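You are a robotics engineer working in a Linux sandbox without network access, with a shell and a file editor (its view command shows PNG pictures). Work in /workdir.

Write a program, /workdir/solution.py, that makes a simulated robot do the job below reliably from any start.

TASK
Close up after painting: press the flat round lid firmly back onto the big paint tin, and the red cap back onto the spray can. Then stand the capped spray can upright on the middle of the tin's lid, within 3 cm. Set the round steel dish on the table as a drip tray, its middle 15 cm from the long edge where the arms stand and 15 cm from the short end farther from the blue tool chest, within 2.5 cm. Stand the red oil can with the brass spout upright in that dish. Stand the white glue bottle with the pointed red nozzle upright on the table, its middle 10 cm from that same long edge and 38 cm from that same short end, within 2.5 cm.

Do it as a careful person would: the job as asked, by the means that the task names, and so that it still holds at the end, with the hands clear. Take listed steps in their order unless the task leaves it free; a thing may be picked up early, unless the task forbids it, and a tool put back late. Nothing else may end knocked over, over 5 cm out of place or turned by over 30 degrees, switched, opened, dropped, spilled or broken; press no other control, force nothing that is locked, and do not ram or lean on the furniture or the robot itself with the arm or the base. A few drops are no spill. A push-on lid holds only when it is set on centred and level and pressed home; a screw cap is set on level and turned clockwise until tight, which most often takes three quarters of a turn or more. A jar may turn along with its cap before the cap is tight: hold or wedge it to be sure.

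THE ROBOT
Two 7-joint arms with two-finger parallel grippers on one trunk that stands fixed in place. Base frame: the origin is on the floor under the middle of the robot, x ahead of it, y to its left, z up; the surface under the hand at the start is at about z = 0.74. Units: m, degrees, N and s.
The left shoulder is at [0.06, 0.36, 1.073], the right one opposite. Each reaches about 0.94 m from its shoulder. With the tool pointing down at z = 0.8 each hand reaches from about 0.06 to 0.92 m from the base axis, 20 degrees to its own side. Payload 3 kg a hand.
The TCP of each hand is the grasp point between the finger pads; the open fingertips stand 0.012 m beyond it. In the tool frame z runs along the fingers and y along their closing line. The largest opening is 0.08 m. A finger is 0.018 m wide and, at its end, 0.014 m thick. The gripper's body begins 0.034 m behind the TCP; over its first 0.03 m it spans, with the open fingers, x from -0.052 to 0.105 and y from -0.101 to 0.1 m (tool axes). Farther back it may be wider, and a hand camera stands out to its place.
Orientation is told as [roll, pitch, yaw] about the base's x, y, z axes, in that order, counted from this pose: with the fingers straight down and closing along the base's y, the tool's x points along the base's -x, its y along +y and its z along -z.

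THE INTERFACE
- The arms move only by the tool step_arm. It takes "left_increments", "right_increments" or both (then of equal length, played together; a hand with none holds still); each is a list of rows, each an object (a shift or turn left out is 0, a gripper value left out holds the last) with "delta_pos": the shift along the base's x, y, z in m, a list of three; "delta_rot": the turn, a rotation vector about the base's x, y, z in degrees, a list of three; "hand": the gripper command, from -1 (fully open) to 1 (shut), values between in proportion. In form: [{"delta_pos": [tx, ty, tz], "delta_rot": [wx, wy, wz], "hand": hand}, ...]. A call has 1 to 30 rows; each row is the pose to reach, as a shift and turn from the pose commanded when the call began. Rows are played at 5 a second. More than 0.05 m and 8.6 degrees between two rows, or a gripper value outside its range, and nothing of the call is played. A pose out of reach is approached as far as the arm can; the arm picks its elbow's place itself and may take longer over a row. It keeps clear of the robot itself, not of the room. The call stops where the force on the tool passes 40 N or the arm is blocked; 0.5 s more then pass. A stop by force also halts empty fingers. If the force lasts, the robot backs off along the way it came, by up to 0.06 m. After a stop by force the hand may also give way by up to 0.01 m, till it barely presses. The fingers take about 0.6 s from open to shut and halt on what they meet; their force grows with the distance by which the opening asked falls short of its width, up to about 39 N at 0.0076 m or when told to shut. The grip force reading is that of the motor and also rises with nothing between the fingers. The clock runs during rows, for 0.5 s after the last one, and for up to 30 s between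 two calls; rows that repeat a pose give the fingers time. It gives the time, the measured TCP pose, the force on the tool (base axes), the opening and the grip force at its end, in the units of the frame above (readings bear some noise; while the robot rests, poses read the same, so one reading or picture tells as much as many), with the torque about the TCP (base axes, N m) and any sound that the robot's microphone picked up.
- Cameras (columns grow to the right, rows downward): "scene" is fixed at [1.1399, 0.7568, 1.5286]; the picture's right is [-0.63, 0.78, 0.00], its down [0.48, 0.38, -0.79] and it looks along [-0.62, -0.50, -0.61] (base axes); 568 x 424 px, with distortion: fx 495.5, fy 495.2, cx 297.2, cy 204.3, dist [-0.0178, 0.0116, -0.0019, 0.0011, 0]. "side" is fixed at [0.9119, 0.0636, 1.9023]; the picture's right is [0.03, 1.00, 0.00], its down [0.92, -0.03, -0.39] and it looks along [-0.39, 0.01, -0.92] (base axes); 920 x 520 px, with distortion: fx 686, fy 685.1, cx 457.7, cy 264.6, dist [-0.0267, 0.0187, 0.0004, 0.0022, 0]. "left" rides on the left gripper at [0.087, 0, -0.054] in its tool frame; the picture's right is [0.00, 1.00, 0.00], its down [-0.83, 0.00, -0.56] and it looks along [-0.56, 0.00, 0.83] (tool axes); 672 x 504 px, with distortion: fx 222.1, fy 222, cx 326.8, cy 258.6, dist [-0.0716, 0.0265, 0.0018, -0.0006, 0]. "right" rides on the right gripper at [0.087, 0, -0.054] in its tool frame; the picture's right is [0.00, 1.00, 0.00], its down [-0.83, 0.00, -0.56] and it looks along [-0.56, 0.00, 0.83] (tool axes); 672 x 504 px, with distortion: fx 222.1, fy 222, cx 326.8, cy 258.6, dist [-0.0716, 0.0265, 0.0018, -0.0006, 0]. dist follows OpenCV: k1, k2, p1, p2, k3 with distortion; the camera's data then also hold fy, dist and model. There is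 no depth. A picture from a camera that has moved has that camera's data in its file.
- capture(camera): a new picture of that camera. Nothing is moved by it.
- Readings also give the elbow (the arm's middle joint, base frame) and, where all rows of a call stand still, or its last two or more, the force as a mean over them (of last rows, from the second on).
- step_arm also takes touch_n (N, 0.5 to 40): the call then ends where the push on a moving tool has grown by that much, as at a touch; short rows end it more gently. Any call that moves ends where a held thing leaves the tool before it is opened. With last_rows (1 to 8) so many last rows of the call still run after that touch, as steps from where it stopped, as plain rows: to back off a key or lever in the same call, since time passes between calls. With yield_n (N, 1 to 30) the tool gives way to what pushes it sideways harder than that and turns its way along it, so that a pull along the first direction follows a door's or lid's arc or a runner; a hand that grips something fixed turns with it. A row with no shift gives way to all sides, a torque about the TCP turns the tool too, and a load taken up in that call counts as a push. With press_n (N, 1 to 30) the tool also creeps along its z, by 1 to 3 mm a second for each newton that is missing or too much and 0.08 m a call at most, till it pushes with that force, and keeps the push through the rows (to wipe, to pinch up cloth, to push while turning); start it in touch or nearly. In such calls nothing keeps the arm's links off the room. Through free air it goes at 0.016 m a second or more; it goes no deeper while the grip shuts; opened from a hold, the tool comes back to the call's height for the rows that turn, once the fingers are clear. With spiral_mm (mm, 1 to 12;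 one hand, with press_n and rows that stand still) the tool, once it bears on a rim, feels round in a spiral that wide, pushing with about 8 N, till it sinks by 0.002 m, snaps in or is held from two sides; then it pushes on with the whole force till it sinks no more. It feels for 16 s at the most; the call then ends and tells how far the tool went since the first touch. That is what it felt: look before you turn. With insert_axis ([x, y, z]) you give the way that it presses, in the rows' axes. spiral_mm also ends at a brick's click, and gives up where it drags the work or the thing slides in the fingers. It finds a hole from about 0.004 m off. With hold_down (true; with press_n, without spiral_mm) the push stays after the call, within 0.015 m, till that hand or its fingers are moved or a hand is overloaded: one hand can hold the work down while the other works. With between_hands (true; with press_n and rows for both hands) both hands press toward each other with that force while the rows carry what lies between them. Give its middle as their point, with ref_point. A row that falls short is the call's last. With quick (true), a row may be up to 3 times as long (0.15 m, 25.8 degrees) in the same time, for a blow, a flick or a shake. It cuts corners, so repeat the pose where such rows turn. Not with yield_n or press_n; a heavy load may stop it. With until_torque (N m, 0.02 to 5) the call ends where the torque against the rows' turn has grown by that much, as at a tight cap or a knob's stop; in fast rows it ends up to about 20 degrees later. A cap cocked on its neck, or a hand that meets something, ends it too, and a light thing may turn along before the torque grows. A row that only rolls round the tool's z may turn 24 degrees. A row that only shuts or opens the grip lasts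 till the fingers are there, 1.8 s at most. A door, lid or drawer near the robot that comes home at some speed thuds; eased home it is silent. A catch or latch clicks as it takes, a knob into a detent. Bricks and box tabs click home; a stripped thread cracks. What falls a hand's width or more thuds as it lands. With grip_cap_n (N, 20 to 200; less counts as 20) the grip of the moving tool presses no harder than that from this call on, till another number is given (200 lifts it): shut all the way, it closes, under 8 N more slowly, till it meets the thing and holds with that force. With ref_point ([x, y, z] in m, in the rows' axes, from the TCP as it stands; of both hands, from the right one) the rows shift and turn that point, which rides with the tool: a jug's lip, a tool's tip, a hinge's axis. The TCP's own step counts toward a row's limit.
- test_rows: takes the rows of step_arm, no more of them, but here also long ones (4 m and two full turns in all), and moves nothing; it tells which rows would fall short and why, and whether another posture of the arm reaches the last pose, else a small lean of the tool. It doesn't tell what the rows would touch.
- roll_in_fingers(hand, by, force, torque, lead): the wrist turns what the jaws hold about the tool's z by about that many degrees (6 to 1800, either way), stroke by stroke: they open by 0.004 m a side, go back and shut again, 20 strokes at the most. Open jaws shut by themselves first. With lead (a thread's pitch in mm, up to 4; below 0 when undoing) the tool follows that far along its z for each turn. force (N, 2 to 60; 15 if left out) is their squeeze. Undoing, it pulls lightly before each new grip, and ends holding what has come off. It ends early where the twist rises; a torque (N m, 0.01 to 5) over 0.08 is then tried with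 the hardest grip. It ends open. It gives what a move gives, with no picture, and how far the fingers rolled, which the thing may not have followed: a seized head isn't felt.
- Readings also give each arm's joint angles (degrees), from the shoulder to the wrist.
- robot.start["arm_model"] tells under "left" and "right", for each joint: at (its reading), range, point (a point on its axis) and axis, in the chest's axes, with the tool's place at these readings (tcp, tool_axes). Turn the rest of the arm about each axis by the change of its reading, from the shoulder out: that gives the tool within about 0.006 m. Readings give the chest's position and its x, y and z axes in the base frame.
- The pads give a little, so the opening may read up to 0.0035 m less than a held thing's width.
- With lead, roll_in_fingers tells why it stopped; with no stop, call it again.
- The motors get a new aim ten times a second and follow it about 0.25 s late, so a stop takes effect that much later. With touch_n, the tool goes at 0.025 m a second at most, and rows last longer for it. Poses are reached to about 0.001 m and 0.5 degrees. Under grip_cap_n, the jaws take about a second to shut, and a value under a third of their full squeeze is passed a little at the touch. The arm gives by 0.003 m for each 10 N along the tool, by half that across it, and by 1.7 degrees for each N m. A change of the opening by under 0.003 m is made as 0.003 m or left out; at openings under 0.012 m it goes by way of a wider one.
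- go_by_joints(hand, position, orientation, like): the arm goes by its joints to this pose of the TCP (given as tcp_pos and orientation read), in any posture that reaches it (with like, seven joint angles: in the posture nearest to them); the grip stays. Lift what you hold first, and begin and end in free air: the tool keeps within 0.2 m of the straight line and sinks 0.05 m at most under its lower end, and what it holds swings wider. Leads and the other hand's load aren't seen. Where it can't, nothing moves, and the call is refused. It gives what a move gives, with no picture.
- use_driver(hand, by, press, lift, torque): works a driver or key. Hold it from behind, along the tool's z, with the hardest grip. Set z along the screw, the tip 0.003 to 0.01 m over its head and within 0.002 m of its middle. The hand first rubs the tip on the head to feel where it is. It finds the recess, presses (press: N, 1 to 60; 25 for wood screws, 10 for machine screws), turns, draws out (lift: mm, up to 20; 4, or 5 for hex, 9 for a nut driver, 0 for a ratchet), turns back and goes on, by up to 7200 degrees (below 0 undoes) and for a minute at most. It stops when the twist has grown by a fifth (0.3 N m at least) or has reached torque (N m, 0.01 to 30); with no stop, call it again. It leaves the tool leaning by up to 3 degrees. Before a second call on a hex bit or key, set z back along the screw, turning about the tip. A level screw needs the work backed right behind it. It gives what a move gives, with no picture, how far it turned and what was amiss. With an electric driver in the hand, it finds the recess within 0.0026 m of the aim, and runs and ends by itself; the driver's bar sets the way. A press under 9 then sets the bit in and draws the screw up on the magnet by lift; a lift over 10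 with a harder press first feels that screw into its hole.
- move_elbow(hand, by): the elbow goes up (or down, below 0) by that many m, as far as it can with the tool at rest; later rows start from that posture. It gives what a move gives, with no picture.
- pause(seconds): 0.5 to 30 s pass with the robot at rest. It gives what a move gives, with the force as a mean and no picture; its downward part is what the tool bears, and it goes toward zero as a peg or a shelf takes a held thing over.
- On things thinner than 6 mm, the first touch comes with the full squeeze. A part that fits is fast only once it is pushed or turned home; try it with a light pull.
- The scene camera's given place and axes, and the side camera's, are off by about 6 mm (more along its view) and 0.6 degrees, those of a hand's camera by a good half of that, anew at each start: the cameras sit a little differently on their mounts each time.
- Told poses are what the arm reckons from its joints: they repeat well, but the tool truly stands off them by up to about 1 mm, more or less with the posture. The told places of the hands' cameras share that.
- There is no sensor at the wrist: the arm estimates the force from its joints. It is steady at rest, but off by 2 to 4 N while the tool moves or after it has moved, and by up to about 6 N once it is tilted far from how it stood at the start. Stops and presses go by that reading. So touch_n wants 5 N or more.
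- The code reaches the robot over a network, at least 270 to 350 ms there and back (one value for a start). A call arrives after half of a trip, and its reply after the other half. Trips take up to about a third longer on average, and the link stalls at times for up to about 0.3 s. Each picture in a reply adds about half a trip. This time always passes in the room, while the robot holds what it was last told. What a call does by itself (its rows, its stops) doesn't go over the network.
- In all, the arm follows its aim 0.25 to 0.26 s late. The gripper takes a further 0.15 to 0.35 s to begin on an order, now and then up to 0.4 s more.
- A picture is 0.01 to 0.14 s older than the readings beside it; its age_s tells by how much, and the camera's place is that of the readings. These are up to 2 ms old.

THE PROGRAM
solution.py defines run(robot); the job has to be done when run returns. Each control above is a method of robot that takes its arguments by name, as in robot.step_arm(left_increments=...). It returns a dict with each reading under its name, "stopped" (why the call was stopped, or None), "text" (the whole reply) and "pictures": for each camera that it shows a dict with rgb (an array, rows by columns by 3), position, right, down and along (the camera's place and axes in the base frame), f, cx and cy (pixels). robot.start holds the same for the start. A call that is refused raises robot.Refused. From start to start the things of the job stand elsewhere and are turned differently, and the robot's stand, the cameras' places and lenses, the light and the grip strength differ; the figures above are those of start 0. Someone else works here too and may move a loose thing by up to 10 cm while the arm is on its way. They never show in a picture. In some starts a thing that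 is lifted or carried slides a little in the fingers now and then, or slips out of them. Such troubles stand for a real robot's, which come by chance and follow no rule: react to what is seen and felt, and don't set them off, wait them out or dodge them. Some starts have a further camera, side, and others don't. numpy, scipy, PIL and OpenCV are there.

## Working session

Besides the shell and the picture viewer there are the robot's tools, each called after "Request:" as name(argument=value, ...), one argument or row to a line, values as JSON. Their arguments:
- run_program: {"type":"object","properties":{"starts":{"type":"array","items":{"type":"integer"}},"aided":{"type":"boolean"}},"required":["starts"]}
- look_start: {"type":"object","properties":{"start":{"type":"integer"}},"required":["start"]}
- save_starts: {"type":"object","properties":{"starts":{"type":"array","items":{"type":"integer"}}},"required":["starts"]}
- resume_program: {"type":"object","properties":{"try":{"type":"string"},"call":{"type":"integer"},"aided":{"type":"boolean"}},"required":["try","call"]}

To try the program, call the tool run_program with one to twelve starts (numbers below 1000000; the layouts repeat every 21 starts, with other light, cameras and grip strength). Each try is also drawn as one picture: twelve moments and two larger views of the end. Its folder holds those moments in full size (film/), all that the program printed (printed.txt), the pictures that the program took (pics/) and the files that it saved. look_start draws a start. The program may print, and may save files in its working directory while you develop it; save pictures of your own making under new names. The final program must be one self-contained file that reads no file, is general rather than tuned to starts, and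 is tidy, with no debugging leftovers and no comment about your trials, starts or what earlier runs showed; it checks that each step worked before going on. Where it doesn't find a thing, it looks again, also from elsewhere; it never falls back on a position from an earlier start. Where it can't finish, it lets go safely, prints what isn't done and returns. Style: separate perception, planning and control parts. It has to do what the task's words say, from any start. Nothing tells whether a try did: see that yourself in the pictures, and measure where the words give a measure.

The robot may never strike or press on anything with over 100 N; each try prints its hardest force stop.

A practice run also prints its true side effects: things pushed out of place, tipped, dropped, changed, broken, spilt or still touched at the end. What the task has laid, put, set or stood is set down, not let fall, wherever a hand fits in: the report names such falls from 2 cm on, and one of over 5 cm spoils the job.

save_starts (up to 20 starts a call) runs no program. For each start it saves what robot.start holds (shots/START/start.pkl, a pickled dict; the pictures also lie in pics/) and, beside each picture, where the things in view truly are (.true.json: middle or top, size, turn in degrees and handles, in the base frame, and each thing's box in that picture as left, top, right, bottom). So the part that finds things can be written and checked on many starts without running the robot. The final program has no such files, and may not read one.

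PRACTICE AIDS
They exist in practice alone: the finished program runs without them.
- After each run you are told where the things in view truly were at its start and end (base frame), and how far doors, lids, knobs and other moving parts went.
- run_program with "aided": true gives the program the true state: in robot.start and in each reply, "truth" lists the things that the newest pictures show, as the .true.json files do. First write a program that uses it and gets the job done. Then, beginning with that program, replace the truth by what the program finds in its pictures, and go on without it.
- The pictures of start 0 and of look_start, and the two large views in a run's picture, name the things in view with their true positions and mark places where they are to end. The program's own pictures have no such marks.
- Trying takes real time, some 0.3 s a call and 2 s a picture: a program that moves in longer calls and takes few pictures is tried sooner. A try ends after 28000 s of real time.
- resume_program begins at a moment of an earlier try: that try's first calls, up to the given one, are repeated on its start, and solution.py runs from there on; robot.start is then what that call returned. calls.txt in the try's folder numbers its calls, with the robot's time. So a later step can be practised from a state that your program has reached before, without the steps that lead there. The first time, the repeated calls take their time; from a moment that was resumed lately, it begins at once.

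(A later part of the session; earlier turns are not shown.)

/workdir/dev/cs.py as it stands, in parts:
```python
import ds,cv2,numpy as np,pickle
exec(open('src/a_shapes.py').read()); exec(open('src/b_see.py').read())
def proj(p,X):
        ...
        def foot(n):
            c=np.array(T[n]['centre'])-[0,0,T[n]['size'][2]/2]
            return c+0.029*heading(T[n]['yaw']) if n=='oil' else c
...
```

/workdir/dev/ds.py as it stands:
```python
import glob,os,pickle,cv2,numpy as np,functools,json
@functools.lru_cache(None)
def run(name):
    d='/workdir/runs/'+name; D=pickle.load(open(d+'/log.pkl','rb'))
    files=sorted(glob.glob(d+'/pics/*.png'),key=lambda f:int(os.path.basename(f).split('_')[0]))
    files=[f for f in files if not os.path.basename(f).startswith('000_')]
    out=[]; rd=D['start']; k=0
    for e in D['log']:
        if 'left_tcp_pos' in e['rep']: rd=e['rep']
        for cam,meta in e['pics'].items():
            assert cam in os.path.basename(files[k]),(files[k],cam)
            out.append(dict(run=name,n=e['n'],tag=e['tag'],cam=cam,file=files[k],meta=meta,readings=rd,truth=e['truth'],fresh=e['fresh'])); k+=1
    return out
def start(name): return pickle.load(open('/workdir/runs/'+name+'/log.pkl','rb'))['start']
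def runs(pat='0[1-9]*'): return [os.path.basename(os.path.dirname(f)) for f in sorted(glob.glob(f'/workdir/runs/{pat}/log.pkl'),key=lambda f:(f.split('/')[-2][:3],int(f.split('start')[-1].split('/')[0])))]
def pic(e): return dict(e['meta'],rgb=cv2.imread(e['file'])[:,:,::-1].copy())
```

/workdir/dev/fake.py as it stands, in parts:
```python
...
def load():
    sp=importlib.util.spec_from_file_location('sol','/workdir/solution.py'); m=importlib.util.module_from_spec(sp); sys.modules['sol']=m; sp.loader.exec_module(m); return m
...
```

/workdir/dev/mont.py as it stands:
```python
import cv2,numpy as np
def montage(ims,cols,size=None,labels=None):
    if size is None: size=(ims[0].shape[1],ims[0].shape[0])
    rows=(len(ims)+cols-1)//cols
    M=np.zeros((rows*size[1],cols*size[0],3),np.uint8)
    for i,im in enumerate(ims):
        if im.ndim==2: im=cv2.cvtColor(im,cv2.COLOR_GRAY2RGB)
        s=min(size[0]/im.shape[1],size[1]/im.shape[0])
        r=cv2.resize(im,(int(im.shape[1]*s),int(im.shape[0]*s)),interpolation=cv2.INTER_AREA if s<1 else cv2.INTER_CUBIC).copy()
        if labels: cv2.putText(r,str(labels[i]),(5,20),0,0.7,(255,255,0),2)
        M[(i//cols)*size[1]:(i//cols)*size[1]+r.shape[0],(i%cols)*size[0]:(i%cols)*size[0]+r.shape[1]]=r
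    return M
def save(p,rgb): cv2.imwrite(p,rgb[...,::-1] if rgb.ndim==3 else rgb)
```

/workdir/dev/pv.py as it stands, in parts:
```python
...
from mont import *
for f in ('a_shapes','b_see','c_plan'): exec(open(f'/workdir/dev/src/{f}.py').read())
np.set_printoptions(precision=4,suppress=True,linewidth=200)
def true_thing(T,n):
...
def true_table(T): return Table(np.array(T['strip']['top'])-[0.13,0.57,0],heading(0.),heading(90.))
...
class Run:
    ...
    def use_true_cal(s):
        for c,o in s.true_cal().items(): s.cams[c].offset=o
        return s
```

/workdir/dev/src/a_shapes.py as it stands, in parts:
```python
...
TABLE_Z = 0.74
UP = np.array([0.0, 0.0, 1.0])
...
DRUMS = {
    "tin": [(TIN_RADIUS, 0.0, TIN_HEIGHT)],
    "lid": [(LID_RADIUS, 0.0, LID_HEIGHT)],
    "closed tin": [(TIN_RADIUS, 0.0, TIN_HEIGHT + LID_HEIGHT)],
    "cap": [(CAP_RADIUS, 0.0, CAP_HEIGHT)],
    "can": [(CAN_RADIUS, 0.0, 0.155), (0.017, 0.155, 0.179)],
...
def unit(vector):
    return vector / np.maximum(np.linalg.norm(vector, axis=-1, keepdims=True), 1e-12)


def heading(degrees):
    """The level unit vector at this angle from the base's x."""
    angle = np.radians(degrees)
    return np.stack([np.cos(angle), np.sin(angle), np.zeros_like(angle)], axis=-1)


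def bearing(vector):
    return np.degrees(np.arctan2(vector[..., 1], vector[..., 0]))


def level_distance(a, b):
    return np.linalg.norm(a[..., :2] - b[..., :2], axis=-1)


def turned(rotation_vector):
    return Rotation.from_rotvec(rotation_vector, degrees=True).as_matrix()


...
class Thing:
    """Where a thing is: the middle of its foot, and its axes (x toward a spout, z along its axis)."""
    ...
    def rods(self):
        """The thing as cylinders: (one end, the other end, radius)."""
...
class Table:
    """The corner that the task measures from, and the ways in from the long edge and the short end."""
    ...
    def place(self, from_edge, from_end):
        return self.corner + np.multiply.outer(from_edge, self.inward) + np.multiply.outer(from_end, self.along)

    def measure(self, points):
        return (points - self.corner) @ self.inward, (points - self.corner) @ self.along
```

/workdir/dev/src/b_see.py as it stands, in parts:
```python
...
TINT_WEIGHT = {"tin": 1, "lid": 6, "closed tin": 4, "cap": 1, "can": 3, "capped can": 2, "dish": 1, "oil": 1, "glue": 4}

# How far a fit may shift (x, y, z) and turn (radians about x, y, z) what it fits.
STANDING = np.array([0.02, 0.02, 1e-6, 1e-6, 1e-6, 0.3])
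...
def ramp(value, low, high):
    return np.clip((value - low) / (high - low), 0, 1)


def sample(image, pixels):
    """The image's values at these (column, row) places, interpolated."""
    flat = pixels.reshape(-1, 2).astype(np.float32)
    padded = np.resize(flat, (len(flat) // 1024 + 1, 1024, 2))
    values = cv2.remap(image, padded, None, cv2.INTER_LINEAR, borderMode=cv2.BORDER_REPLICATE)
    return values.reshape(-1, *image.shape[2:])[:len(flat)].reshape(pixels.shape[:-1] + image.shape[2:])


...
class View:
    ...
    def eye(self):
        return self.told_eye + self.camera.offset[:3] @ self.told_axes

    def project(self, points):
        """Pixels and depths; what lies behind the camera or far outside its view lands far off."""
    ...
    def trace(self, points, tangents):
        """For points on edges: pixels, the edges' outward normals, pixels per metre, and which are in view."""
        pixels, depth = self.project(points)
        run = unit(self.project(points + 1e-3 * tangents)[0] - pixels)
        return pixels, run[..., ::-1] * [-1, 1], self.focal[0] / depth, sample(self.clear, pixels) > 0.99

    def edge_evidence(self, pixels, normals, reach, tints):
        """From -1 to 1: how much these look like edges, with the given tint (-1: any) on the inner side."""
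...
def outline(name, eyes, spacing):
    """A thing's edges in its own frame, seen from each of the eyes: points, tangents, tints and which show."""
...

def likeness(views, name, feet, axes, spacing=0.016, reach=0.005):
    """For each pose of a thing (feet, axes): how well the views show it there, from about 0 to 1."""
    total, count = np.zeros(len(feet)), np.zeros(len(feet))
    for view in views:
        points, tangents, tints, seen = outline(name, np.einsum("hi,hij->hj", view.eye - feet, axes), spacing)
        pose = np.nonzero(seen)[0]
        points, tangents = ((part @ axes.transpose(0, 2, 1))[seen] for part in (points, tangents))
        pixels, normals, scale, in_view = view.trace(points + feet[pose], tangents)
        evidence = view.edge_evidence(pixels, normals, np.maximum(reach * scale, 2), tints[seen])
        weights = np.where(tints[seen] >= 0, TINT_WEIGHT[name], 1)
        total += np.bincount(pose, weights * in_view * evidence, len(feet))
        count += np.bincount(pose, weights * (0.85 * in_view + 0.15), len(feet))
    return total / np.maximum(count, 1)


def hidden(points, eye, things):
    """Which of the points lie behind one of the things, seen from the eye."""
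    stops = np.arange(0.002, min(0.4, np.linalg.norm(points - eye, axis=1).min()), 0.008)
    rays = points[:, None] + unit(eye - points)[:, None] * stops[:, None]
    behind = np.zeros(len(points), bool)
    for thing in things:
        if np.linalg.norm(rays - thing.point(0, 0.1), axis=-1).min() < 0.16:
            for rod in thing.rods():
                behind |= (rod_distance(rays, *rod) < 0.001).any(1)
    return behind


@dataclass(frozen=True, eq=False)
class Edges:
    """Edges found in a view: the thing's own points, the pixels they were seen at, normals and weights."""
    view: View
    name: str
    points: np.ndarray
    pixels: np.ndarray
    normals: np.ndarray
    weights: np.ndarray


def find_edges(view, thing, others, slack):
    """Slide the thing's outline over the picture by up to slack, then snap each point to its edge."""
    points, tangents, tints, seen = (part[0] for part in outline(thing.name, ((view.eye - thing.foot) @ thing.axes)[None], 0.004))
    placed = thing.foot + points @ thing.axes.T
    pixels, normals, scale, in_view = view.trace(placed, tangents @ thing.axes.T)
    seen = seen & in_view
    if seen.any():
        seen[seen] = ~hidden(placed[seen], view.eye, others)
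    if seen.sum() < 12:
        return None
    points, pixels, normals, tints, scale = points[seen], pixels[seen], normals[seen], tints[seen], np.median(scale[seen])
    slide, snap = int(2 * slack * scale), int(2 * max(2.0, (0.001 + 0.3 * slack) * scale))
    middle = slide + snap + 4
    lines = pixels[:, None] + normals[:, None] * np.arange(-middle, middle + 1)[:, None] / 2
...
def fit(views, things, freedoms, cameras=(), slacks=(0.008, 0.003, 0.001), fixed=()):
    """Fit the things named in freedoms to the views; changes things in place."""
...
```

View /workdir/dev/v/a.png

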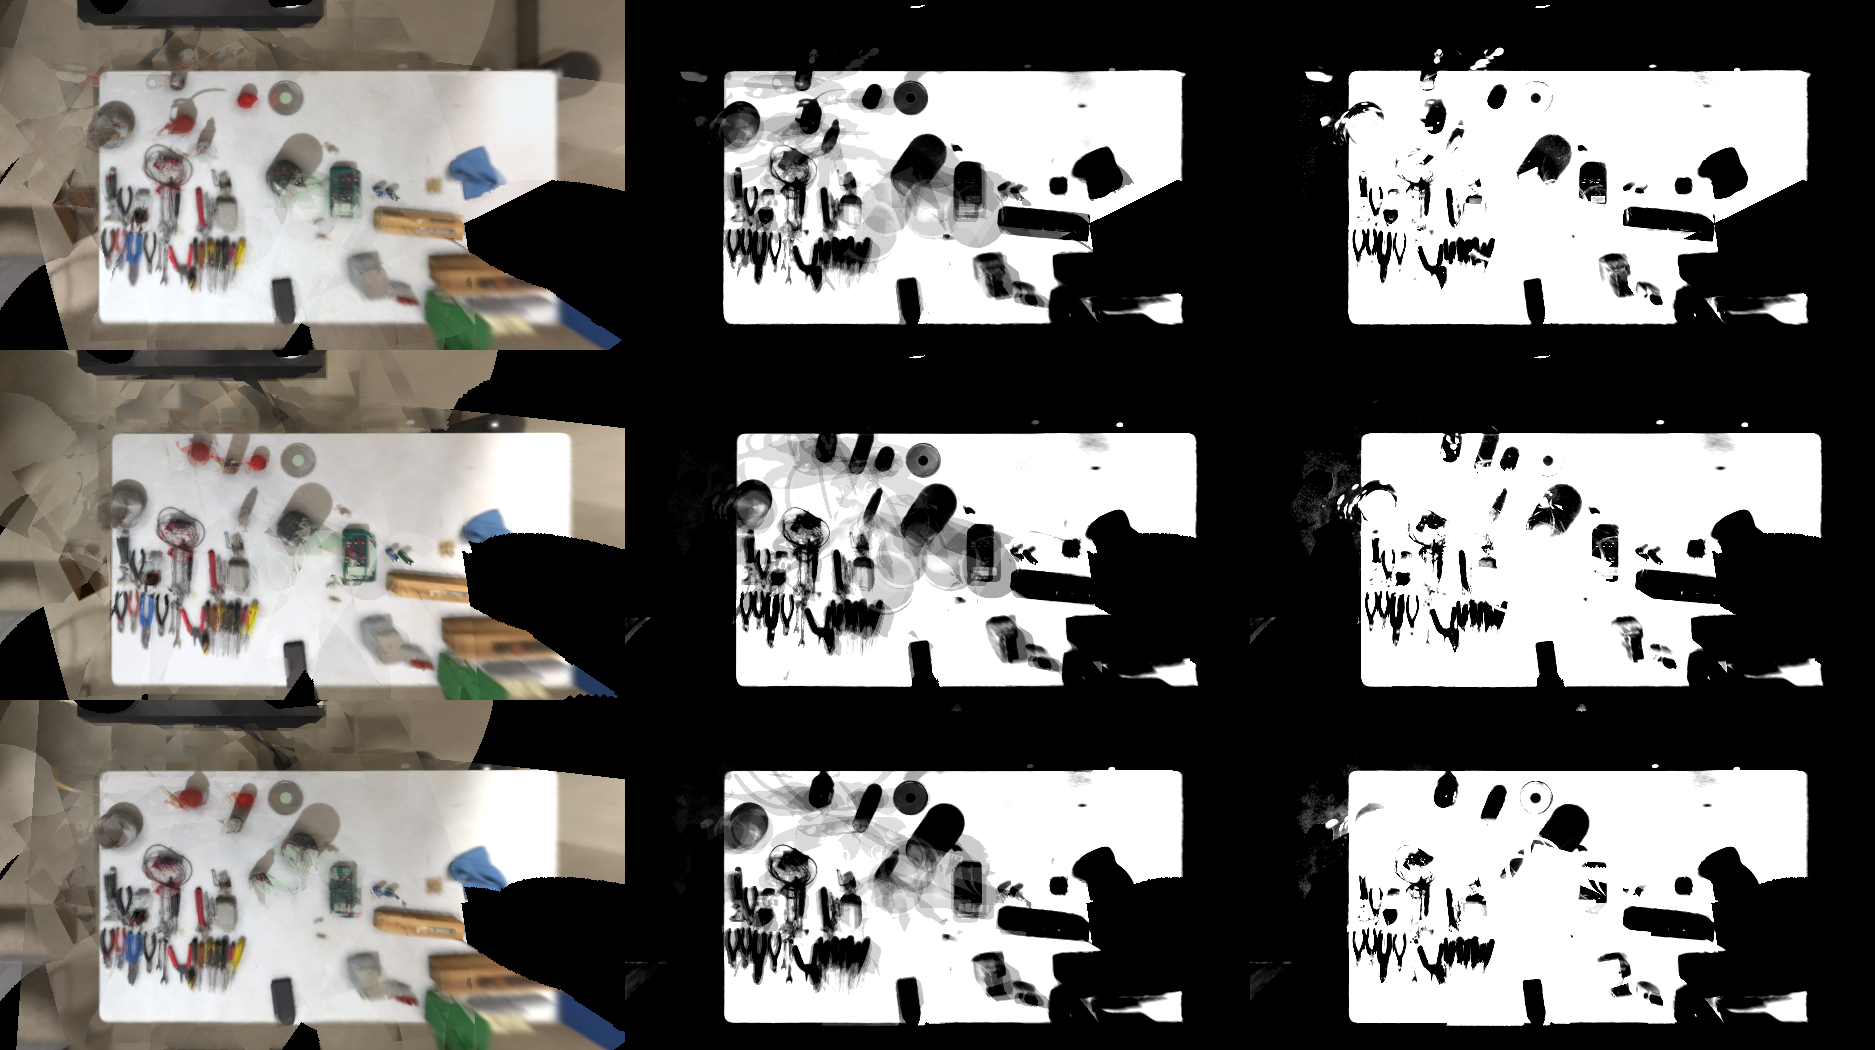

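```bash
cd /workdir/dev; python3 - <<'E'
s=open('src/b_see.py').read()
a=s.index('def likeness('); b=s.index('@dataclass(frozen=True, eq=False)\nclass Edges')
s=s[:a]+'''def hidden(points, eye, things):
    """Which of the points lie behind one of the things, seen from the eye."""
    rays, ranges = unit(points - eye), np.linalg.norm(points - eye, axis=1)
    behind = np.zeros(len(points), bool)
    for a, b, radius in (rod for thing in things for rod in thing.rods()):
        middle, axis, half = (a + b) / 2 - eye, unit(b - a), np.linalg.norm(b - a) / 2
        near = np.flatnonzero((rays @ middle) ** 2 > middle @ middle - half ** 2 - radius ** 2)
        rise, height = rays[near] @ axis + 1e-9, middle @ axis
        slant = np.maximum(1 - rise ** 2, 1e-9)
        closest = (rays[near] @ middle - rise * height) / slant
        chord = np.sqrt(np.maximum(closest ** 2 - (middle @ middle - height ** 2 - radius ** 2) / slant, 0))
        enters = np.maximum(closest - chord, height / rise - half / np.abs(rise))
        leaves = np.minimum(closest + chord, height / rise + half / np.abs(rise))
        behind[near] |= np.maximum(enters, 0) < np.minimum(leaves, ranges[near] - 0.002)
    return behind


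def likeness(views, name, feet, axes, others=(), spacing=0.03, reach=0.005):
    """For each pose of a thing: how well the views show it there (0 to 1), and how many whole outlines' worth they see."""
    total, count, sight = np.zeros((3, len(feet)))
    for view in views:
        points, tangents, tints, seen = outline(name, np.einsum("hi,hij->hj", view.eye - feet, axes), spacing)
        pose = np.nonzero(seen)[0]
        points, tangents = ((part @ axes.transpose(0, 2, 1))[seen] for part in (points, tangents))
        pixels, normals, scale, in_view = view.trace(points + feet[pose], tangents)
        if others:
            in_view &= ~hidden(points + feet[pose], view.eye, others)
        evidence = view.edge_evidence(pixels, normals, np.maximum(reach * scale, 2), tints[seen])
        weights = np.where(tints[seen] >= 0, TINT_WEIGHT[name], 1)
        weights = in_view * weights / np.bincount(pose, weights, len(feet))[pose]
        total += np.bincount(pose, weights * evidence, len(feet))
        sight += np.bincount(pose, weights, len(feet))
    return total / (0.85 * sight + 0.15 * len(views)), sight


'''+s[b:]
s=s.replace("total, count, sight = np.zeros((3, len(feet)))","total, sight = np.zeros((2, len(feet)))")
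s+='''

def lattice(low, high, step):
    """Places on the table's plane, as rows by columns."""
    xs, ys = (np.arange(low[axis], high[axis] + step / 2, step) for axis in (0, 1))
    return np.stack(np.meshgrid(xs, ys, TABLE_Z, indexing="ij"), axis=-1)[:, :, 0]


def best_match(views, name, feet, stances, others=()):
    """Of all the feet, each with all the stances (axes): the pose that the views show best, and its score."""
    feet, stances = np.repeat(feet, len(stances), axis=0), np.tile(stances, (len(feet), 1, 1))
    scores = np.concatenate([likeness(views, name, feet[first:first + 1000], stances[first:first + 1000], others)[0]
                             for first in range(0, len(feet), 1000)])
    best = np.argmax(scores)
    return Thing(name, feet[best], stances[best]), scores[best]


def search(views, name, feet, stances, others=()):
    """As best_match; a thing that is not round is then also tried turned about its own axis."""
    thing, score = best_match(views, name, feet, stances, others)
    if name in ("oil", "glue"):
        around = thing.foot + lattice([-0.004] * 2, [0.004] * 2, 0.004).reshape(-1, 3) * (1 - UP)
        return best_match(views, name, around, thing.axes @ turned(np.outer(np.arange(0, 360, 4), UP)), others)
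    return thing, score


def mosaic(views, measure, things=()):
    """A measure of the colours, laid out over the table's plane and averaged over the views that see each place."""
    places = lattice(MAP_LOW, MAP_HIGH, MAP_STEP)
    total, count = np.zeros((2, *places.shape[:2]))
    for view in views:
        pixels = view.project(places)[0]
        seen = sample(view.clear, pixels) > 0.99
        seen[seen] = ~hidden(places[seen], view.eye, things)
        colours = sample(view.colours, pixels)
        level = colours.max(2)
        total += seen * measure(colours / (level[..., None] + 0.05), level)
        count += seen
    return total / np.maximum(count, 1)


def find_table(views):
    """The table's near long edge and its short end away from the blue tool chest, or None."""
    places = lattice(MAP_LOW, MAP_HIGH, MAP_STEP).reshape(-1, 3)
    bare = mosaic(views, lambda hue, level: ramp(level, 0.55, 0.7) * ramp(np.ptp(hue, axis=2), 0.12, 0.07))
    blue = mosaic(views, lambda hue, level: ramp(hue[..., 2] - hue[..., 1], 0.2, 0.3) * ramp(level, 0.7, 0.55))
    blue = ndimage.gaussian_filter(blue, 0.04 / MAP_STEP)
    slope = np.stack([ndimage.gaussian_filter(bare, 1, order).ravel() for order in ((1, 0), (0, 1))], axis=1)
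    steep = np.linalg.norm(slope, axis=1) > 0.03

    def border(way):
        """The line across this way where the bare table begins: the length seen of it, and how far out it lies."""
        rise, stations = np.histogram(places[steep] @ way, 4000, (-2, 2), weights=slope[steep] @ way[:2] * MAP_STEP)
        rise = ndimage.gaussian_filter1d(rise, 4) * 15
        return rise.max(), stations[np.argmax(rise)] + 0.0005

    inward = max(heading(np.arange(-20, 20, 0.2)), key=border)
    ends = [(along, *border(along)) for along in (np.cross(UP, inward), np.cross(inward, UP))]
    along, end_seen, end = max(ends, key=lambda option: places[np.argmax(blue)] @ option[0] - option[2])
    edge_seen, edge = border(inward)
    DBG.append((edge_seen, end_seen, blue.max(), *places[np.argmax(blue)][:2]))
    if edge_seen < 0.5 or end_seen < 0.2 or blue.max() < 0.05:
        return None
    return Table(edge * inward + end * along + TABLE_Z * UP, inward, along)


def find_clutter(views, table, things):
    """A map of the distance to whatever else lies on the table: what is darker or more coloured than a shadow."""
    places = lattice(MAP_LOW, MAP_HIGH, MAP_STEP)
    marked = mosaic(views, lambda hue, level: (level < 0.3) | (np.ptp(hue, axis=2) > 0.35), things) > 0.45
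    marked &= np.minimum(*table.measure(places)) > 0.01
    for thing in things:
        marked &= level_distance(places, thing.foot) > DRUMS[thing.name][0][0] + 0.012
    return (ndimage.distance_transform_edt(~marked) * MAP_STEP - 0.004).astype(np.float32)
'''
s=s.replace('''# How far a fit may''','''MAP_LOW, MAP_HIGH, MAP_STEP = np.array([0.1, -1.7]), np.array([1.7, 1.7]), 0.004
WORK_LOW, WORK_HIGH = np.array([0.2, -0.75]), np.array([1.0, 0.75])

# How far a fit may''')
open('src/b_see.py','w').write(s)
p=open('pv.py').read()
p=p.replace("for f in ('a_shapes'","DBG=[]\nfor f in ('a_shapes'")
open('pv.py','w').write(p)
E
cat > s3.py <<'E'
from pv import *
from multiprocessing import Pool
def job(rn):
    R=Run(rn); t=time.time(); V=[R.view(e) for e in R.E[:9]]; T=R.things(R.E[9]); TT=true_table(R.E[9]['truth'])
    table=find_table(V); t1=time.time()-t
    G=lattice(WORK_LOW,WORK_HIGH,0.008).reshape(-1,3); G=G[np.minimum(*table.measure(G))>0.01]
    th={}; sc={}
    for n in ('lid','tin','oil','can','glue','cap','dish'):
        ok=np.ones(len(G),bool)
        for o in th.values(): ok&=level_distance(G,o.foot)>DRUMS[n][0][0]+DRUMS[o.name][0][0]-0.02
        th[n],sc[n]=search(V,n,G[ok],np.eye(3)[None])
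    t2=time.time()-t
    pickle.dump(th,open(f'/tmp/coarse_{rn}.pkl','wb'))
    fit(V,th,{n:STANDING for n in th},[R.cams[c] for c in ('left','right','scene')],(0.008,0.004,0.002,0.001))
    table=find_table(V); cl=find_clutter(V,table,list(th.values()))
    s=f'{rn:12s} t {t1:.0f} {t2:.0f} {time.time()-t:.0f} table {1000*(table.corner-TT.corner)[:2].round(4)} {bearing(table.inward):.1f} {np.round(DBG[-1],2)}\n   '
    for n in th:
        f=likeness(V,n,th[n].foot[None],th[n].axes[None],[o for o in th.values() if o.name!=n],0.008,0.004)[0][0]
        d=1000*(th[n].foot-T[n].foot)
        s+=f' {n} {sc[n]:.2f}/{f:.2f} ({d[0]:.1f},{d[1]:.1f})'
        if n in('oil','glue'): m=360 if n=='oil' else 180; s+=f'{(bearing(th[n].axes[:,0])-bearing(T[n].axes[:,0])+m/2)%m-m/2:.0f}'
    return s,np.clip(cl[:330,280:700]*8000,0,255).astype(np.uint8)
with Pool(2) as p: out=p.map(job,ds.runs('01[01]*'),1)
for s,_ in out: print(s)
save('v/a.png',montage([o[1] for o in out],4))
E
export OMP_NUM_THREADS=1 OPENBLAS_NUM_THREADS=1; time python3 s3.py
```

```text
010_start1   t 4 24 30 table [ 3.5 -4.5] -0.0 [1.6  0.86 0.91 1.43 1.56]
    lid 0.76/0.91 (0.4,-1.0) tin 0.57/0.66 (-0.9,-1.2) oil 0.45/0.59 (1.6,-0.2)-1 can 0.41/0.55 (0.4,-0.1) glue 0.46/0.58 (-0.2,-0.4)2 cap 0.64/0.91 (0.6,-0.7) dish 0.65/0.68 (0.5,-0.0)
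010_start2   t 4 23 29 table [ 1.5 -6.5] -0.0 [1.63 0.76 0.79 1.42 1.58]
    lid 0.69/0.87 (-0.0,-1.0) tin 0.49/0.58 (-0.1,-1.5) oil 0.45/0.59 (1.6,-0.2)-1 can 0.40/0.53 (0.3,-1.1) glue 0.39/0.48 (0.2,-0.9)5 cap 0.65/0.90 (0.2,-1.1) dish 0.52/0.57 (0.0,-0.1)
010_start3   t 4 22 28 table [ 4.8 -9. ] 0.2 [1.8  0.73 0.71 1.42 1.57]
    lid 0.74/0.86 (-0.5,-0.3) tin 0.53/0.61 (-0.5,-0.4) oil 0.44/0.61 (-0.5,-0.1)0 can 0.39/0.52 (0.9,-1.0) glue 0.51/0.60 (1.0,0.0)-4 cap 0.79/0.94 (0.2,-0.2) dish 0.54/0.63 (0.6,-1.2)
011_start4   t 3 22 27 table [ 0.5 -6.5] -0.0 [1.55 0.87 0.83 1.4  1.57]
    lid 0.63/0.89 (-1.4,-0.1) tin 0.57/0.64 (-1.0,-0.3) oil 0.43/0.61 (-1.6,-0.9)1 can 0.30/0.56 (-0.9,-0.9) glue 0.45/0.58 (-0.1,-0.7)2 cap 0.59/0.94 (-0.8,-0.8) dish 0.48/0.65 (-1.3,-1.2)
011_start5   t 4 24 30 table [ 2.5 -7.5] -0.0 [1.6  0.72 0.61 1.4  1.55]
    lid 0.66/0.86 (0.8,0.6) tin 0.50/0.59 (1.4,-0.5) oil 0.49/0.60 (1.0,0.9)0 can 0.40/0.57 (0.3,-0.1) glue 0.47/0.55 (1.3,-0.1)6 cap 0.75/0.93 (0.7,-0.1) dish 0.50/0.60 (0.3,-0.7)
011_start6   t 3 26 32 table [ 1.5 -7.5] -0.0 [1.52 0.71 0.64 1.4  1.54]
    lid 0.68/0.89 (-0.6,0.2) tin 0.48/0.62 (-0.7,0.4) oil 0.36/0.59 (0.5,-0.9)1 can 0.34/0.56 (-0.7,-0.1) glue 0.34/0.52 (0.4,0.0)-0 cap 0.57/0.90 (-0.6,-0.2) dish 0.57/0.62 (-0.9,-0.9)
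011_start7   t 4 21 26 table [  1.9 -10.8] 0.2 [1.58 0.61 0.94 1.45 1.56]
    lid 0.62/0.93 (-1.4,0.4) tin 0.47/0.61 (-0.3,0.2) oil 0.36/0.56 (-1.0,-0.5)1 can 0.34/0.52 (-0.2,-0.8) glue 0.37/0.59 (0.3,-0.2)-1 cap 0.71/0.91 (-0.8,-0.3) dish 0.50/0.61 (-0.5,-2.0)
011_start8   t 3 23 29 table [ 5.7 -7. ] 0.2 [1.64 0.7  0.79 1.43 1.59]
    lid 0.71/0.87 (0.1,0.2) tin 0.57/0.63 (-0.2,-0.1) oil 0.48/0.61 (1.9,1.2)-1 can 0.35/0.54 (0.4,0.0) glue 0.54/0.61 (0.5,0.5)-1 cap 0.70/0.87 (0.4,0.4) dish 0.56/0.60 (0.9,0.4)
011_start9   t 4 22 28 table [  3.9 -10. ] 0.2 [1.58 0.64 0.88 1.43 1.56]
    lid 0.62/0.93 (0.3,-0.1) tin 0.52/0.62 (1.8,-0.2) oil 0.37/0.54 (-0.9,-0.9)-0 can 0.40/0.52 (-0.3,-0.9) glue 0.44/0.57 (1.2,-0.7)0 cap 0.68/0.89 (0.4,-0.8) dish 0.56/0.60 (-0.5,-1.1)
011_start10  t 3 23 28 table [ 1.5 -4.5] -0.0 [1.74 0.71 0.82 1.48 1.7 ]
    lid 0.70/0.88 (-0.6,0.0) tin 0.53/0.62 (-1.0,-0.8) oil 0.46/0.61 (-1.1,0.3)1 can 0.39/0.55 (-0.2,0.7) glue 0.40/0.56 (-0.3,0.5)0 cap 0.66/0.92 (-0.2,0.1) dish 0.59/0.63 (-0.5,0.7)
011_start11  t 4 25 31 table [ 2.5 -9.5] -0.0 [1.51 0.77 0.83 1.38 1.54]
    lid 0.71/0.89 (0.0,-0.7) tin 0.48/0.60 (0.2,-0.6) oil 0.36/0.55 (1.1,-0.4)0 can 0.46/0.61 (0.1,-1.5) glue 0.41/0.55 (0.8,-0.7)5 cap 0.68/0.94 (-0.1,-1.0) dish 0.51/0.62 (-0.7,-2.0)
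011_start12  t 4 25 29 table [ 5.1 -7. ] 0.2 [1.46 0.81 0.94 1.42 1.53]
    lid 0.65/0.92 (-0.2,1.4) tin 0.55/0.65 (-0.4,1.3) oil 0.38/0.56 (0.4,2.0)1 can 0.37/0.58 (0.0,1.2) glue 0.50/0.61 (0.5,1.2)5 cap 0.71/0.92 (0.2,1.1) dish 0.52/0.65 (0.2,0.8)
011_start13  t 2 15 19 table [ 2.5 -5.5] -0.0 [1.68 0.78 0.74 1.39 1.53]
    lid 0.60/0.92 (0.1,0.3) tin 0.48/0.58 (0.6,-0.7) oil 0.42/0.61 (-1.1,-0.6)1 can 0.39/0.58 (0.0,0.2) glue 0.43/0.55 (0.2,-0.7)1 cap 0.59/0.94 (0.1,-0.2) dish 0.59/0.62 (-0.9,0.5)
011_start14  t 2 15 19 table [ 2.5 -7.5] -0.0 [1.58 0.72 0.79 1.38 1.53]
    lid 0.60/0.85 (-0.1,-0.7) tin 0.54/0.62 (-0.4,-1.0) oil 0.39/0.59 (-0.6,-1.7)0 can 0.37/0.55 (-0.8,-0.5) glue 0.41/0.53 (0.1,-0.7)0 cap 0.59/0.91 (-0.4,-1.1) dish 0.55/0.60 (-1.5,-1.1)
011_start15  t 2 21 25 table [ 2.5 -6.5] -0.0 [1.33 0.72 0.29 1.3  1.44]
    lid 0.58/0.88 (-0.5,-0.3) tin 0.55/0.63 (-1.0,-1.1) oil 0.41/0.61 (-0.6,-2.1)-1 can 0.36/0.56 (-0.8,-1.2) glue 0.48/0.62 (-0.0,-0.6)5 cap 0.62/0.93 (-0.4,-0.8) dish 0.47/0.56 (-0.8,-1.8)
real	3m40.186s
user	6m48.241s
sys	0m4.672s
```

```bash
cd /workdir/dev; python3 - <<'E'
import json
for t in json.load(open('/workdir/shots/5/pics/000_side.true.json')): print(t)
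E
```

```text
time_s
things
```

View /workdir/dev/v/a.png

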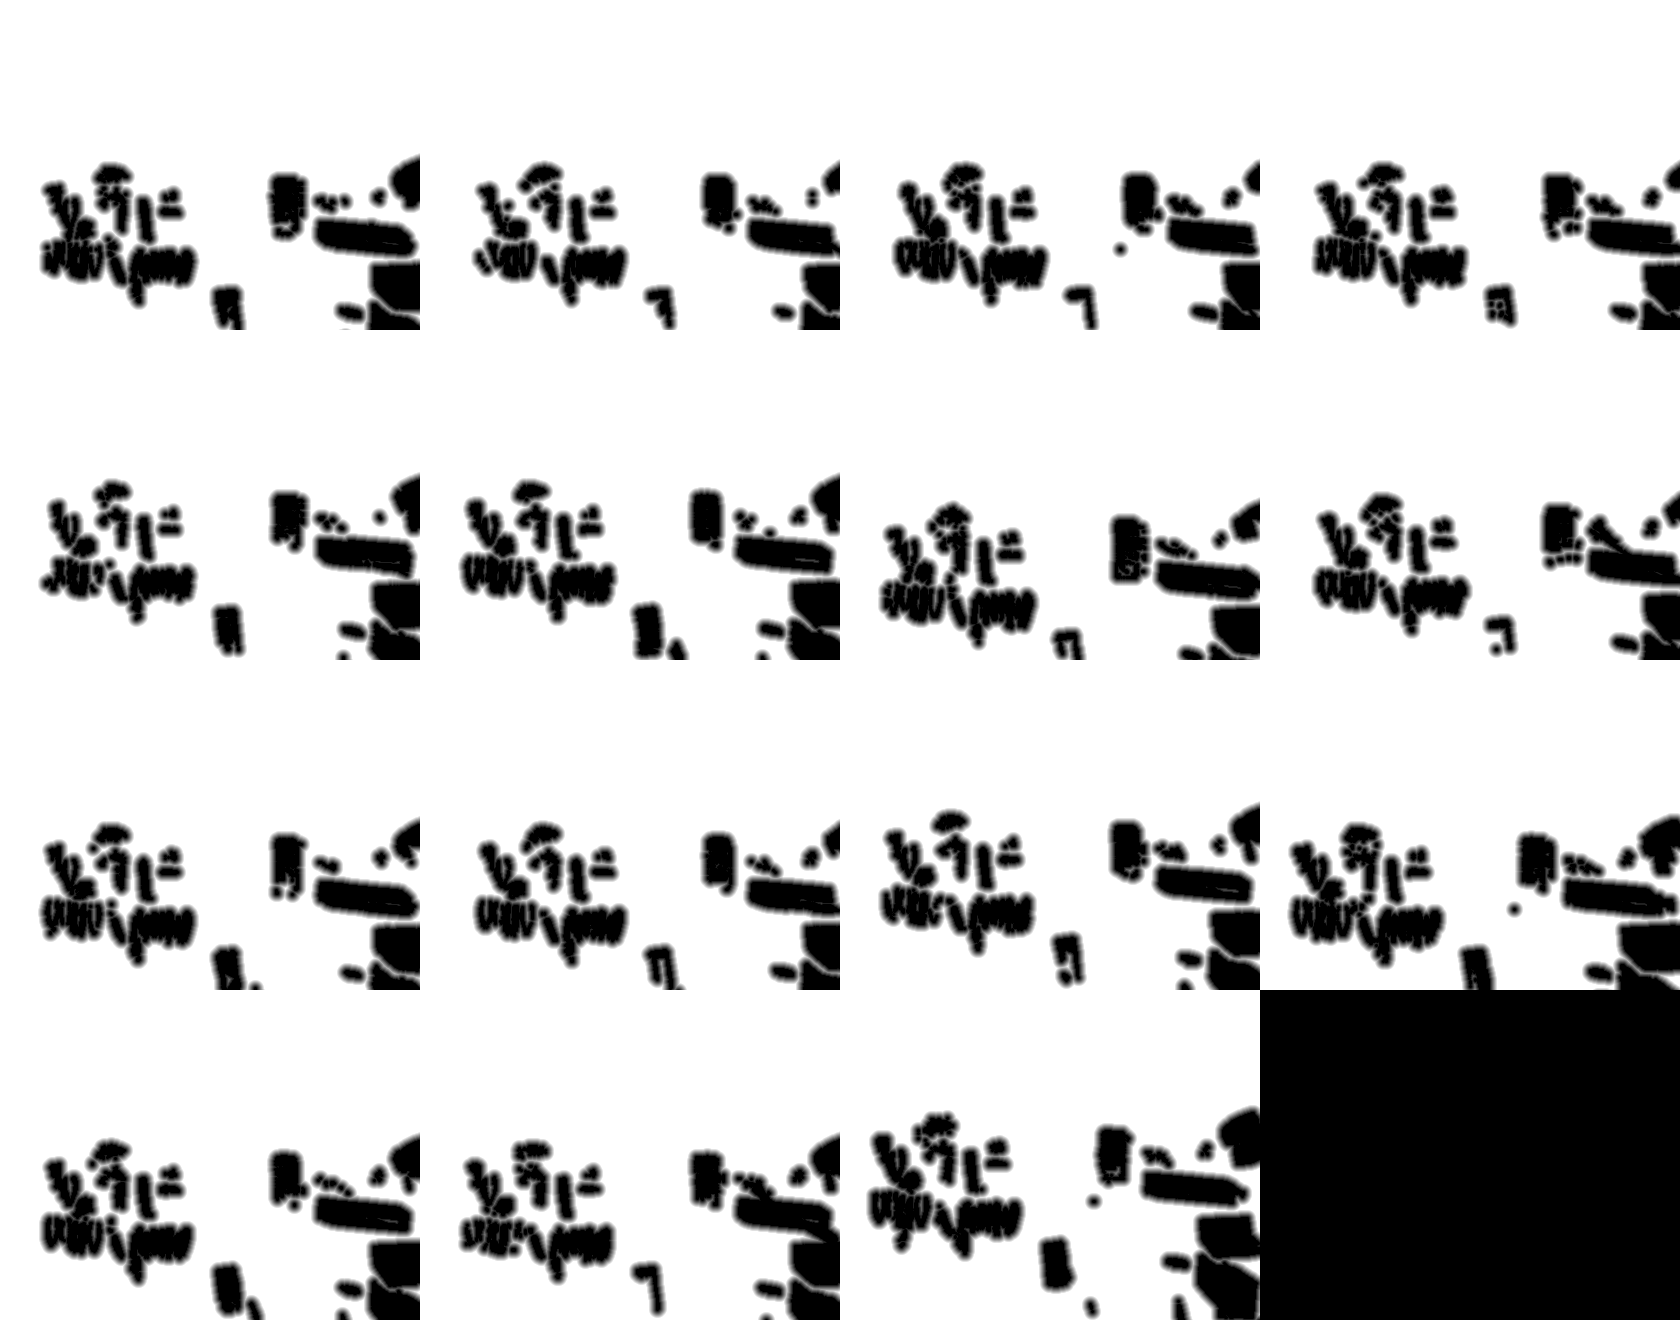

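View /workdir/start0/pics/000_side.png

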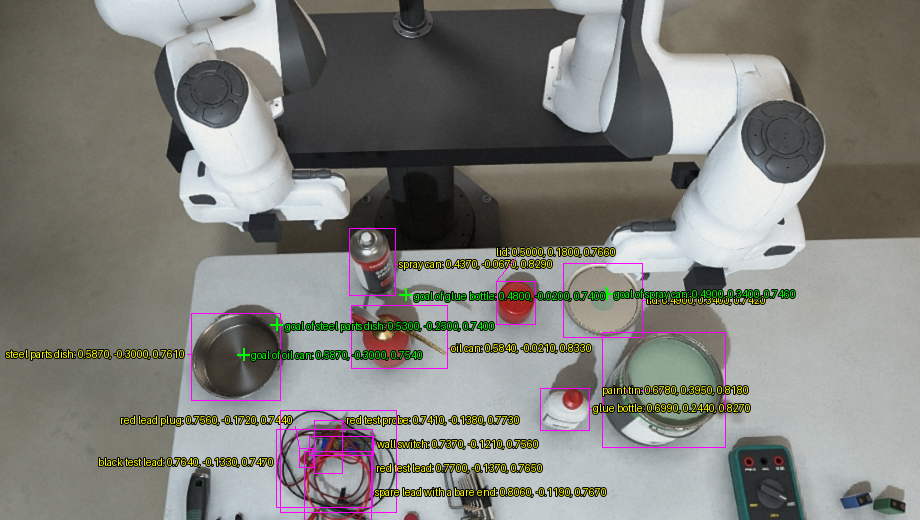

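```bash
cd /workdir/dev; cat > s4.py <<'E'
from pv import *
import json
print([t for t in json.load(open('/workdir/shots/0/pics/000_side.true.json'))['things'] if 'table' in t['name']])
for rn in ds.runs('01[01]*')[::3]:
    R=Run(rn).use_true_cal(); V=[R.view(e) for e in R.E[:10]]; TT=true_table(R.E[9]['truth'])
    s=''
    for v in V:
        off=np.arange(-0.02,0.02,0.0005)
        for P in (TT.place(np.linspace(0.04,0.8,200)[:,None],off[None]),TT.place(off[None],np.linspace(0.04,1.2,200)[:,None])):
            px=v.project(P)[0]; ok=(sample(v.clear,px)>0.99).all(1)
            if ok.sum()<30: s+='   -  '; continue
            g=np.gradient(sample(v.colours,px[ok]).min(2),axis=1); s+=f'{1000*np.median(off[ndimage.gaussian_filter1d(g,3,axis=1).argmax(1)]):5.1f} '
        s+='|'
    print(s)
E
export OMP_NUM_THREADS=1 OPENBLAS_NUM_THREADS=1; time python3 s4.py
```

```text
[{'name': 'table front strip', 'top': [0.51, 0.17, 0.74], 'size': [1.1, 0.23], 'yaw': -90.0}]
 -0.5   1.5 | -5.0   2.5 |   -    1.0 | -5.0   3.0 | -0.5   3.0 | -2.5   3.0 | -3.0   3.0 | -3.0   2.0 | -3.5   4.0 | -3.0   2.5 |
 -3.0   1.5 | -6.0   2.0 |   -    2.0 | -6.5   1.5 | -4.5   2.0 | -4.5   2.0 |-10.0   1.5 | -6.0   2.0 | -3.0   2.0 | -3.5   1.5 |
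  1.5   0.0 | -6.0   1.0 |   -    0.0 | -7.0   1.5 |  1.5   0.5 | -4.5   1.5 | -3.2   0.0 | -4.5   2.5 | -3.5   4.0 | -5.5   2.5 |
  0.0   1.5 | -5.0   2.0 |   -    1.5 | -6.0   3.5 | -1.0   3.5 | -3.5   3.0 | -3.0   1.5 | -3.0   1.5 | -0.5   1.0 | -3.5   1.5 |
 -2.5   1.0 | -5.0   1.5 |   -    1.0 | -5.0   2.5 |  0.0   3.0 | -3.0    -  | -4.5   3.0 | -2.5   1.0 | -2.5   1.8 | -4.5   2.0 |
real	0m4.594s
user	0m4.232s
sys	0m0.319s
```

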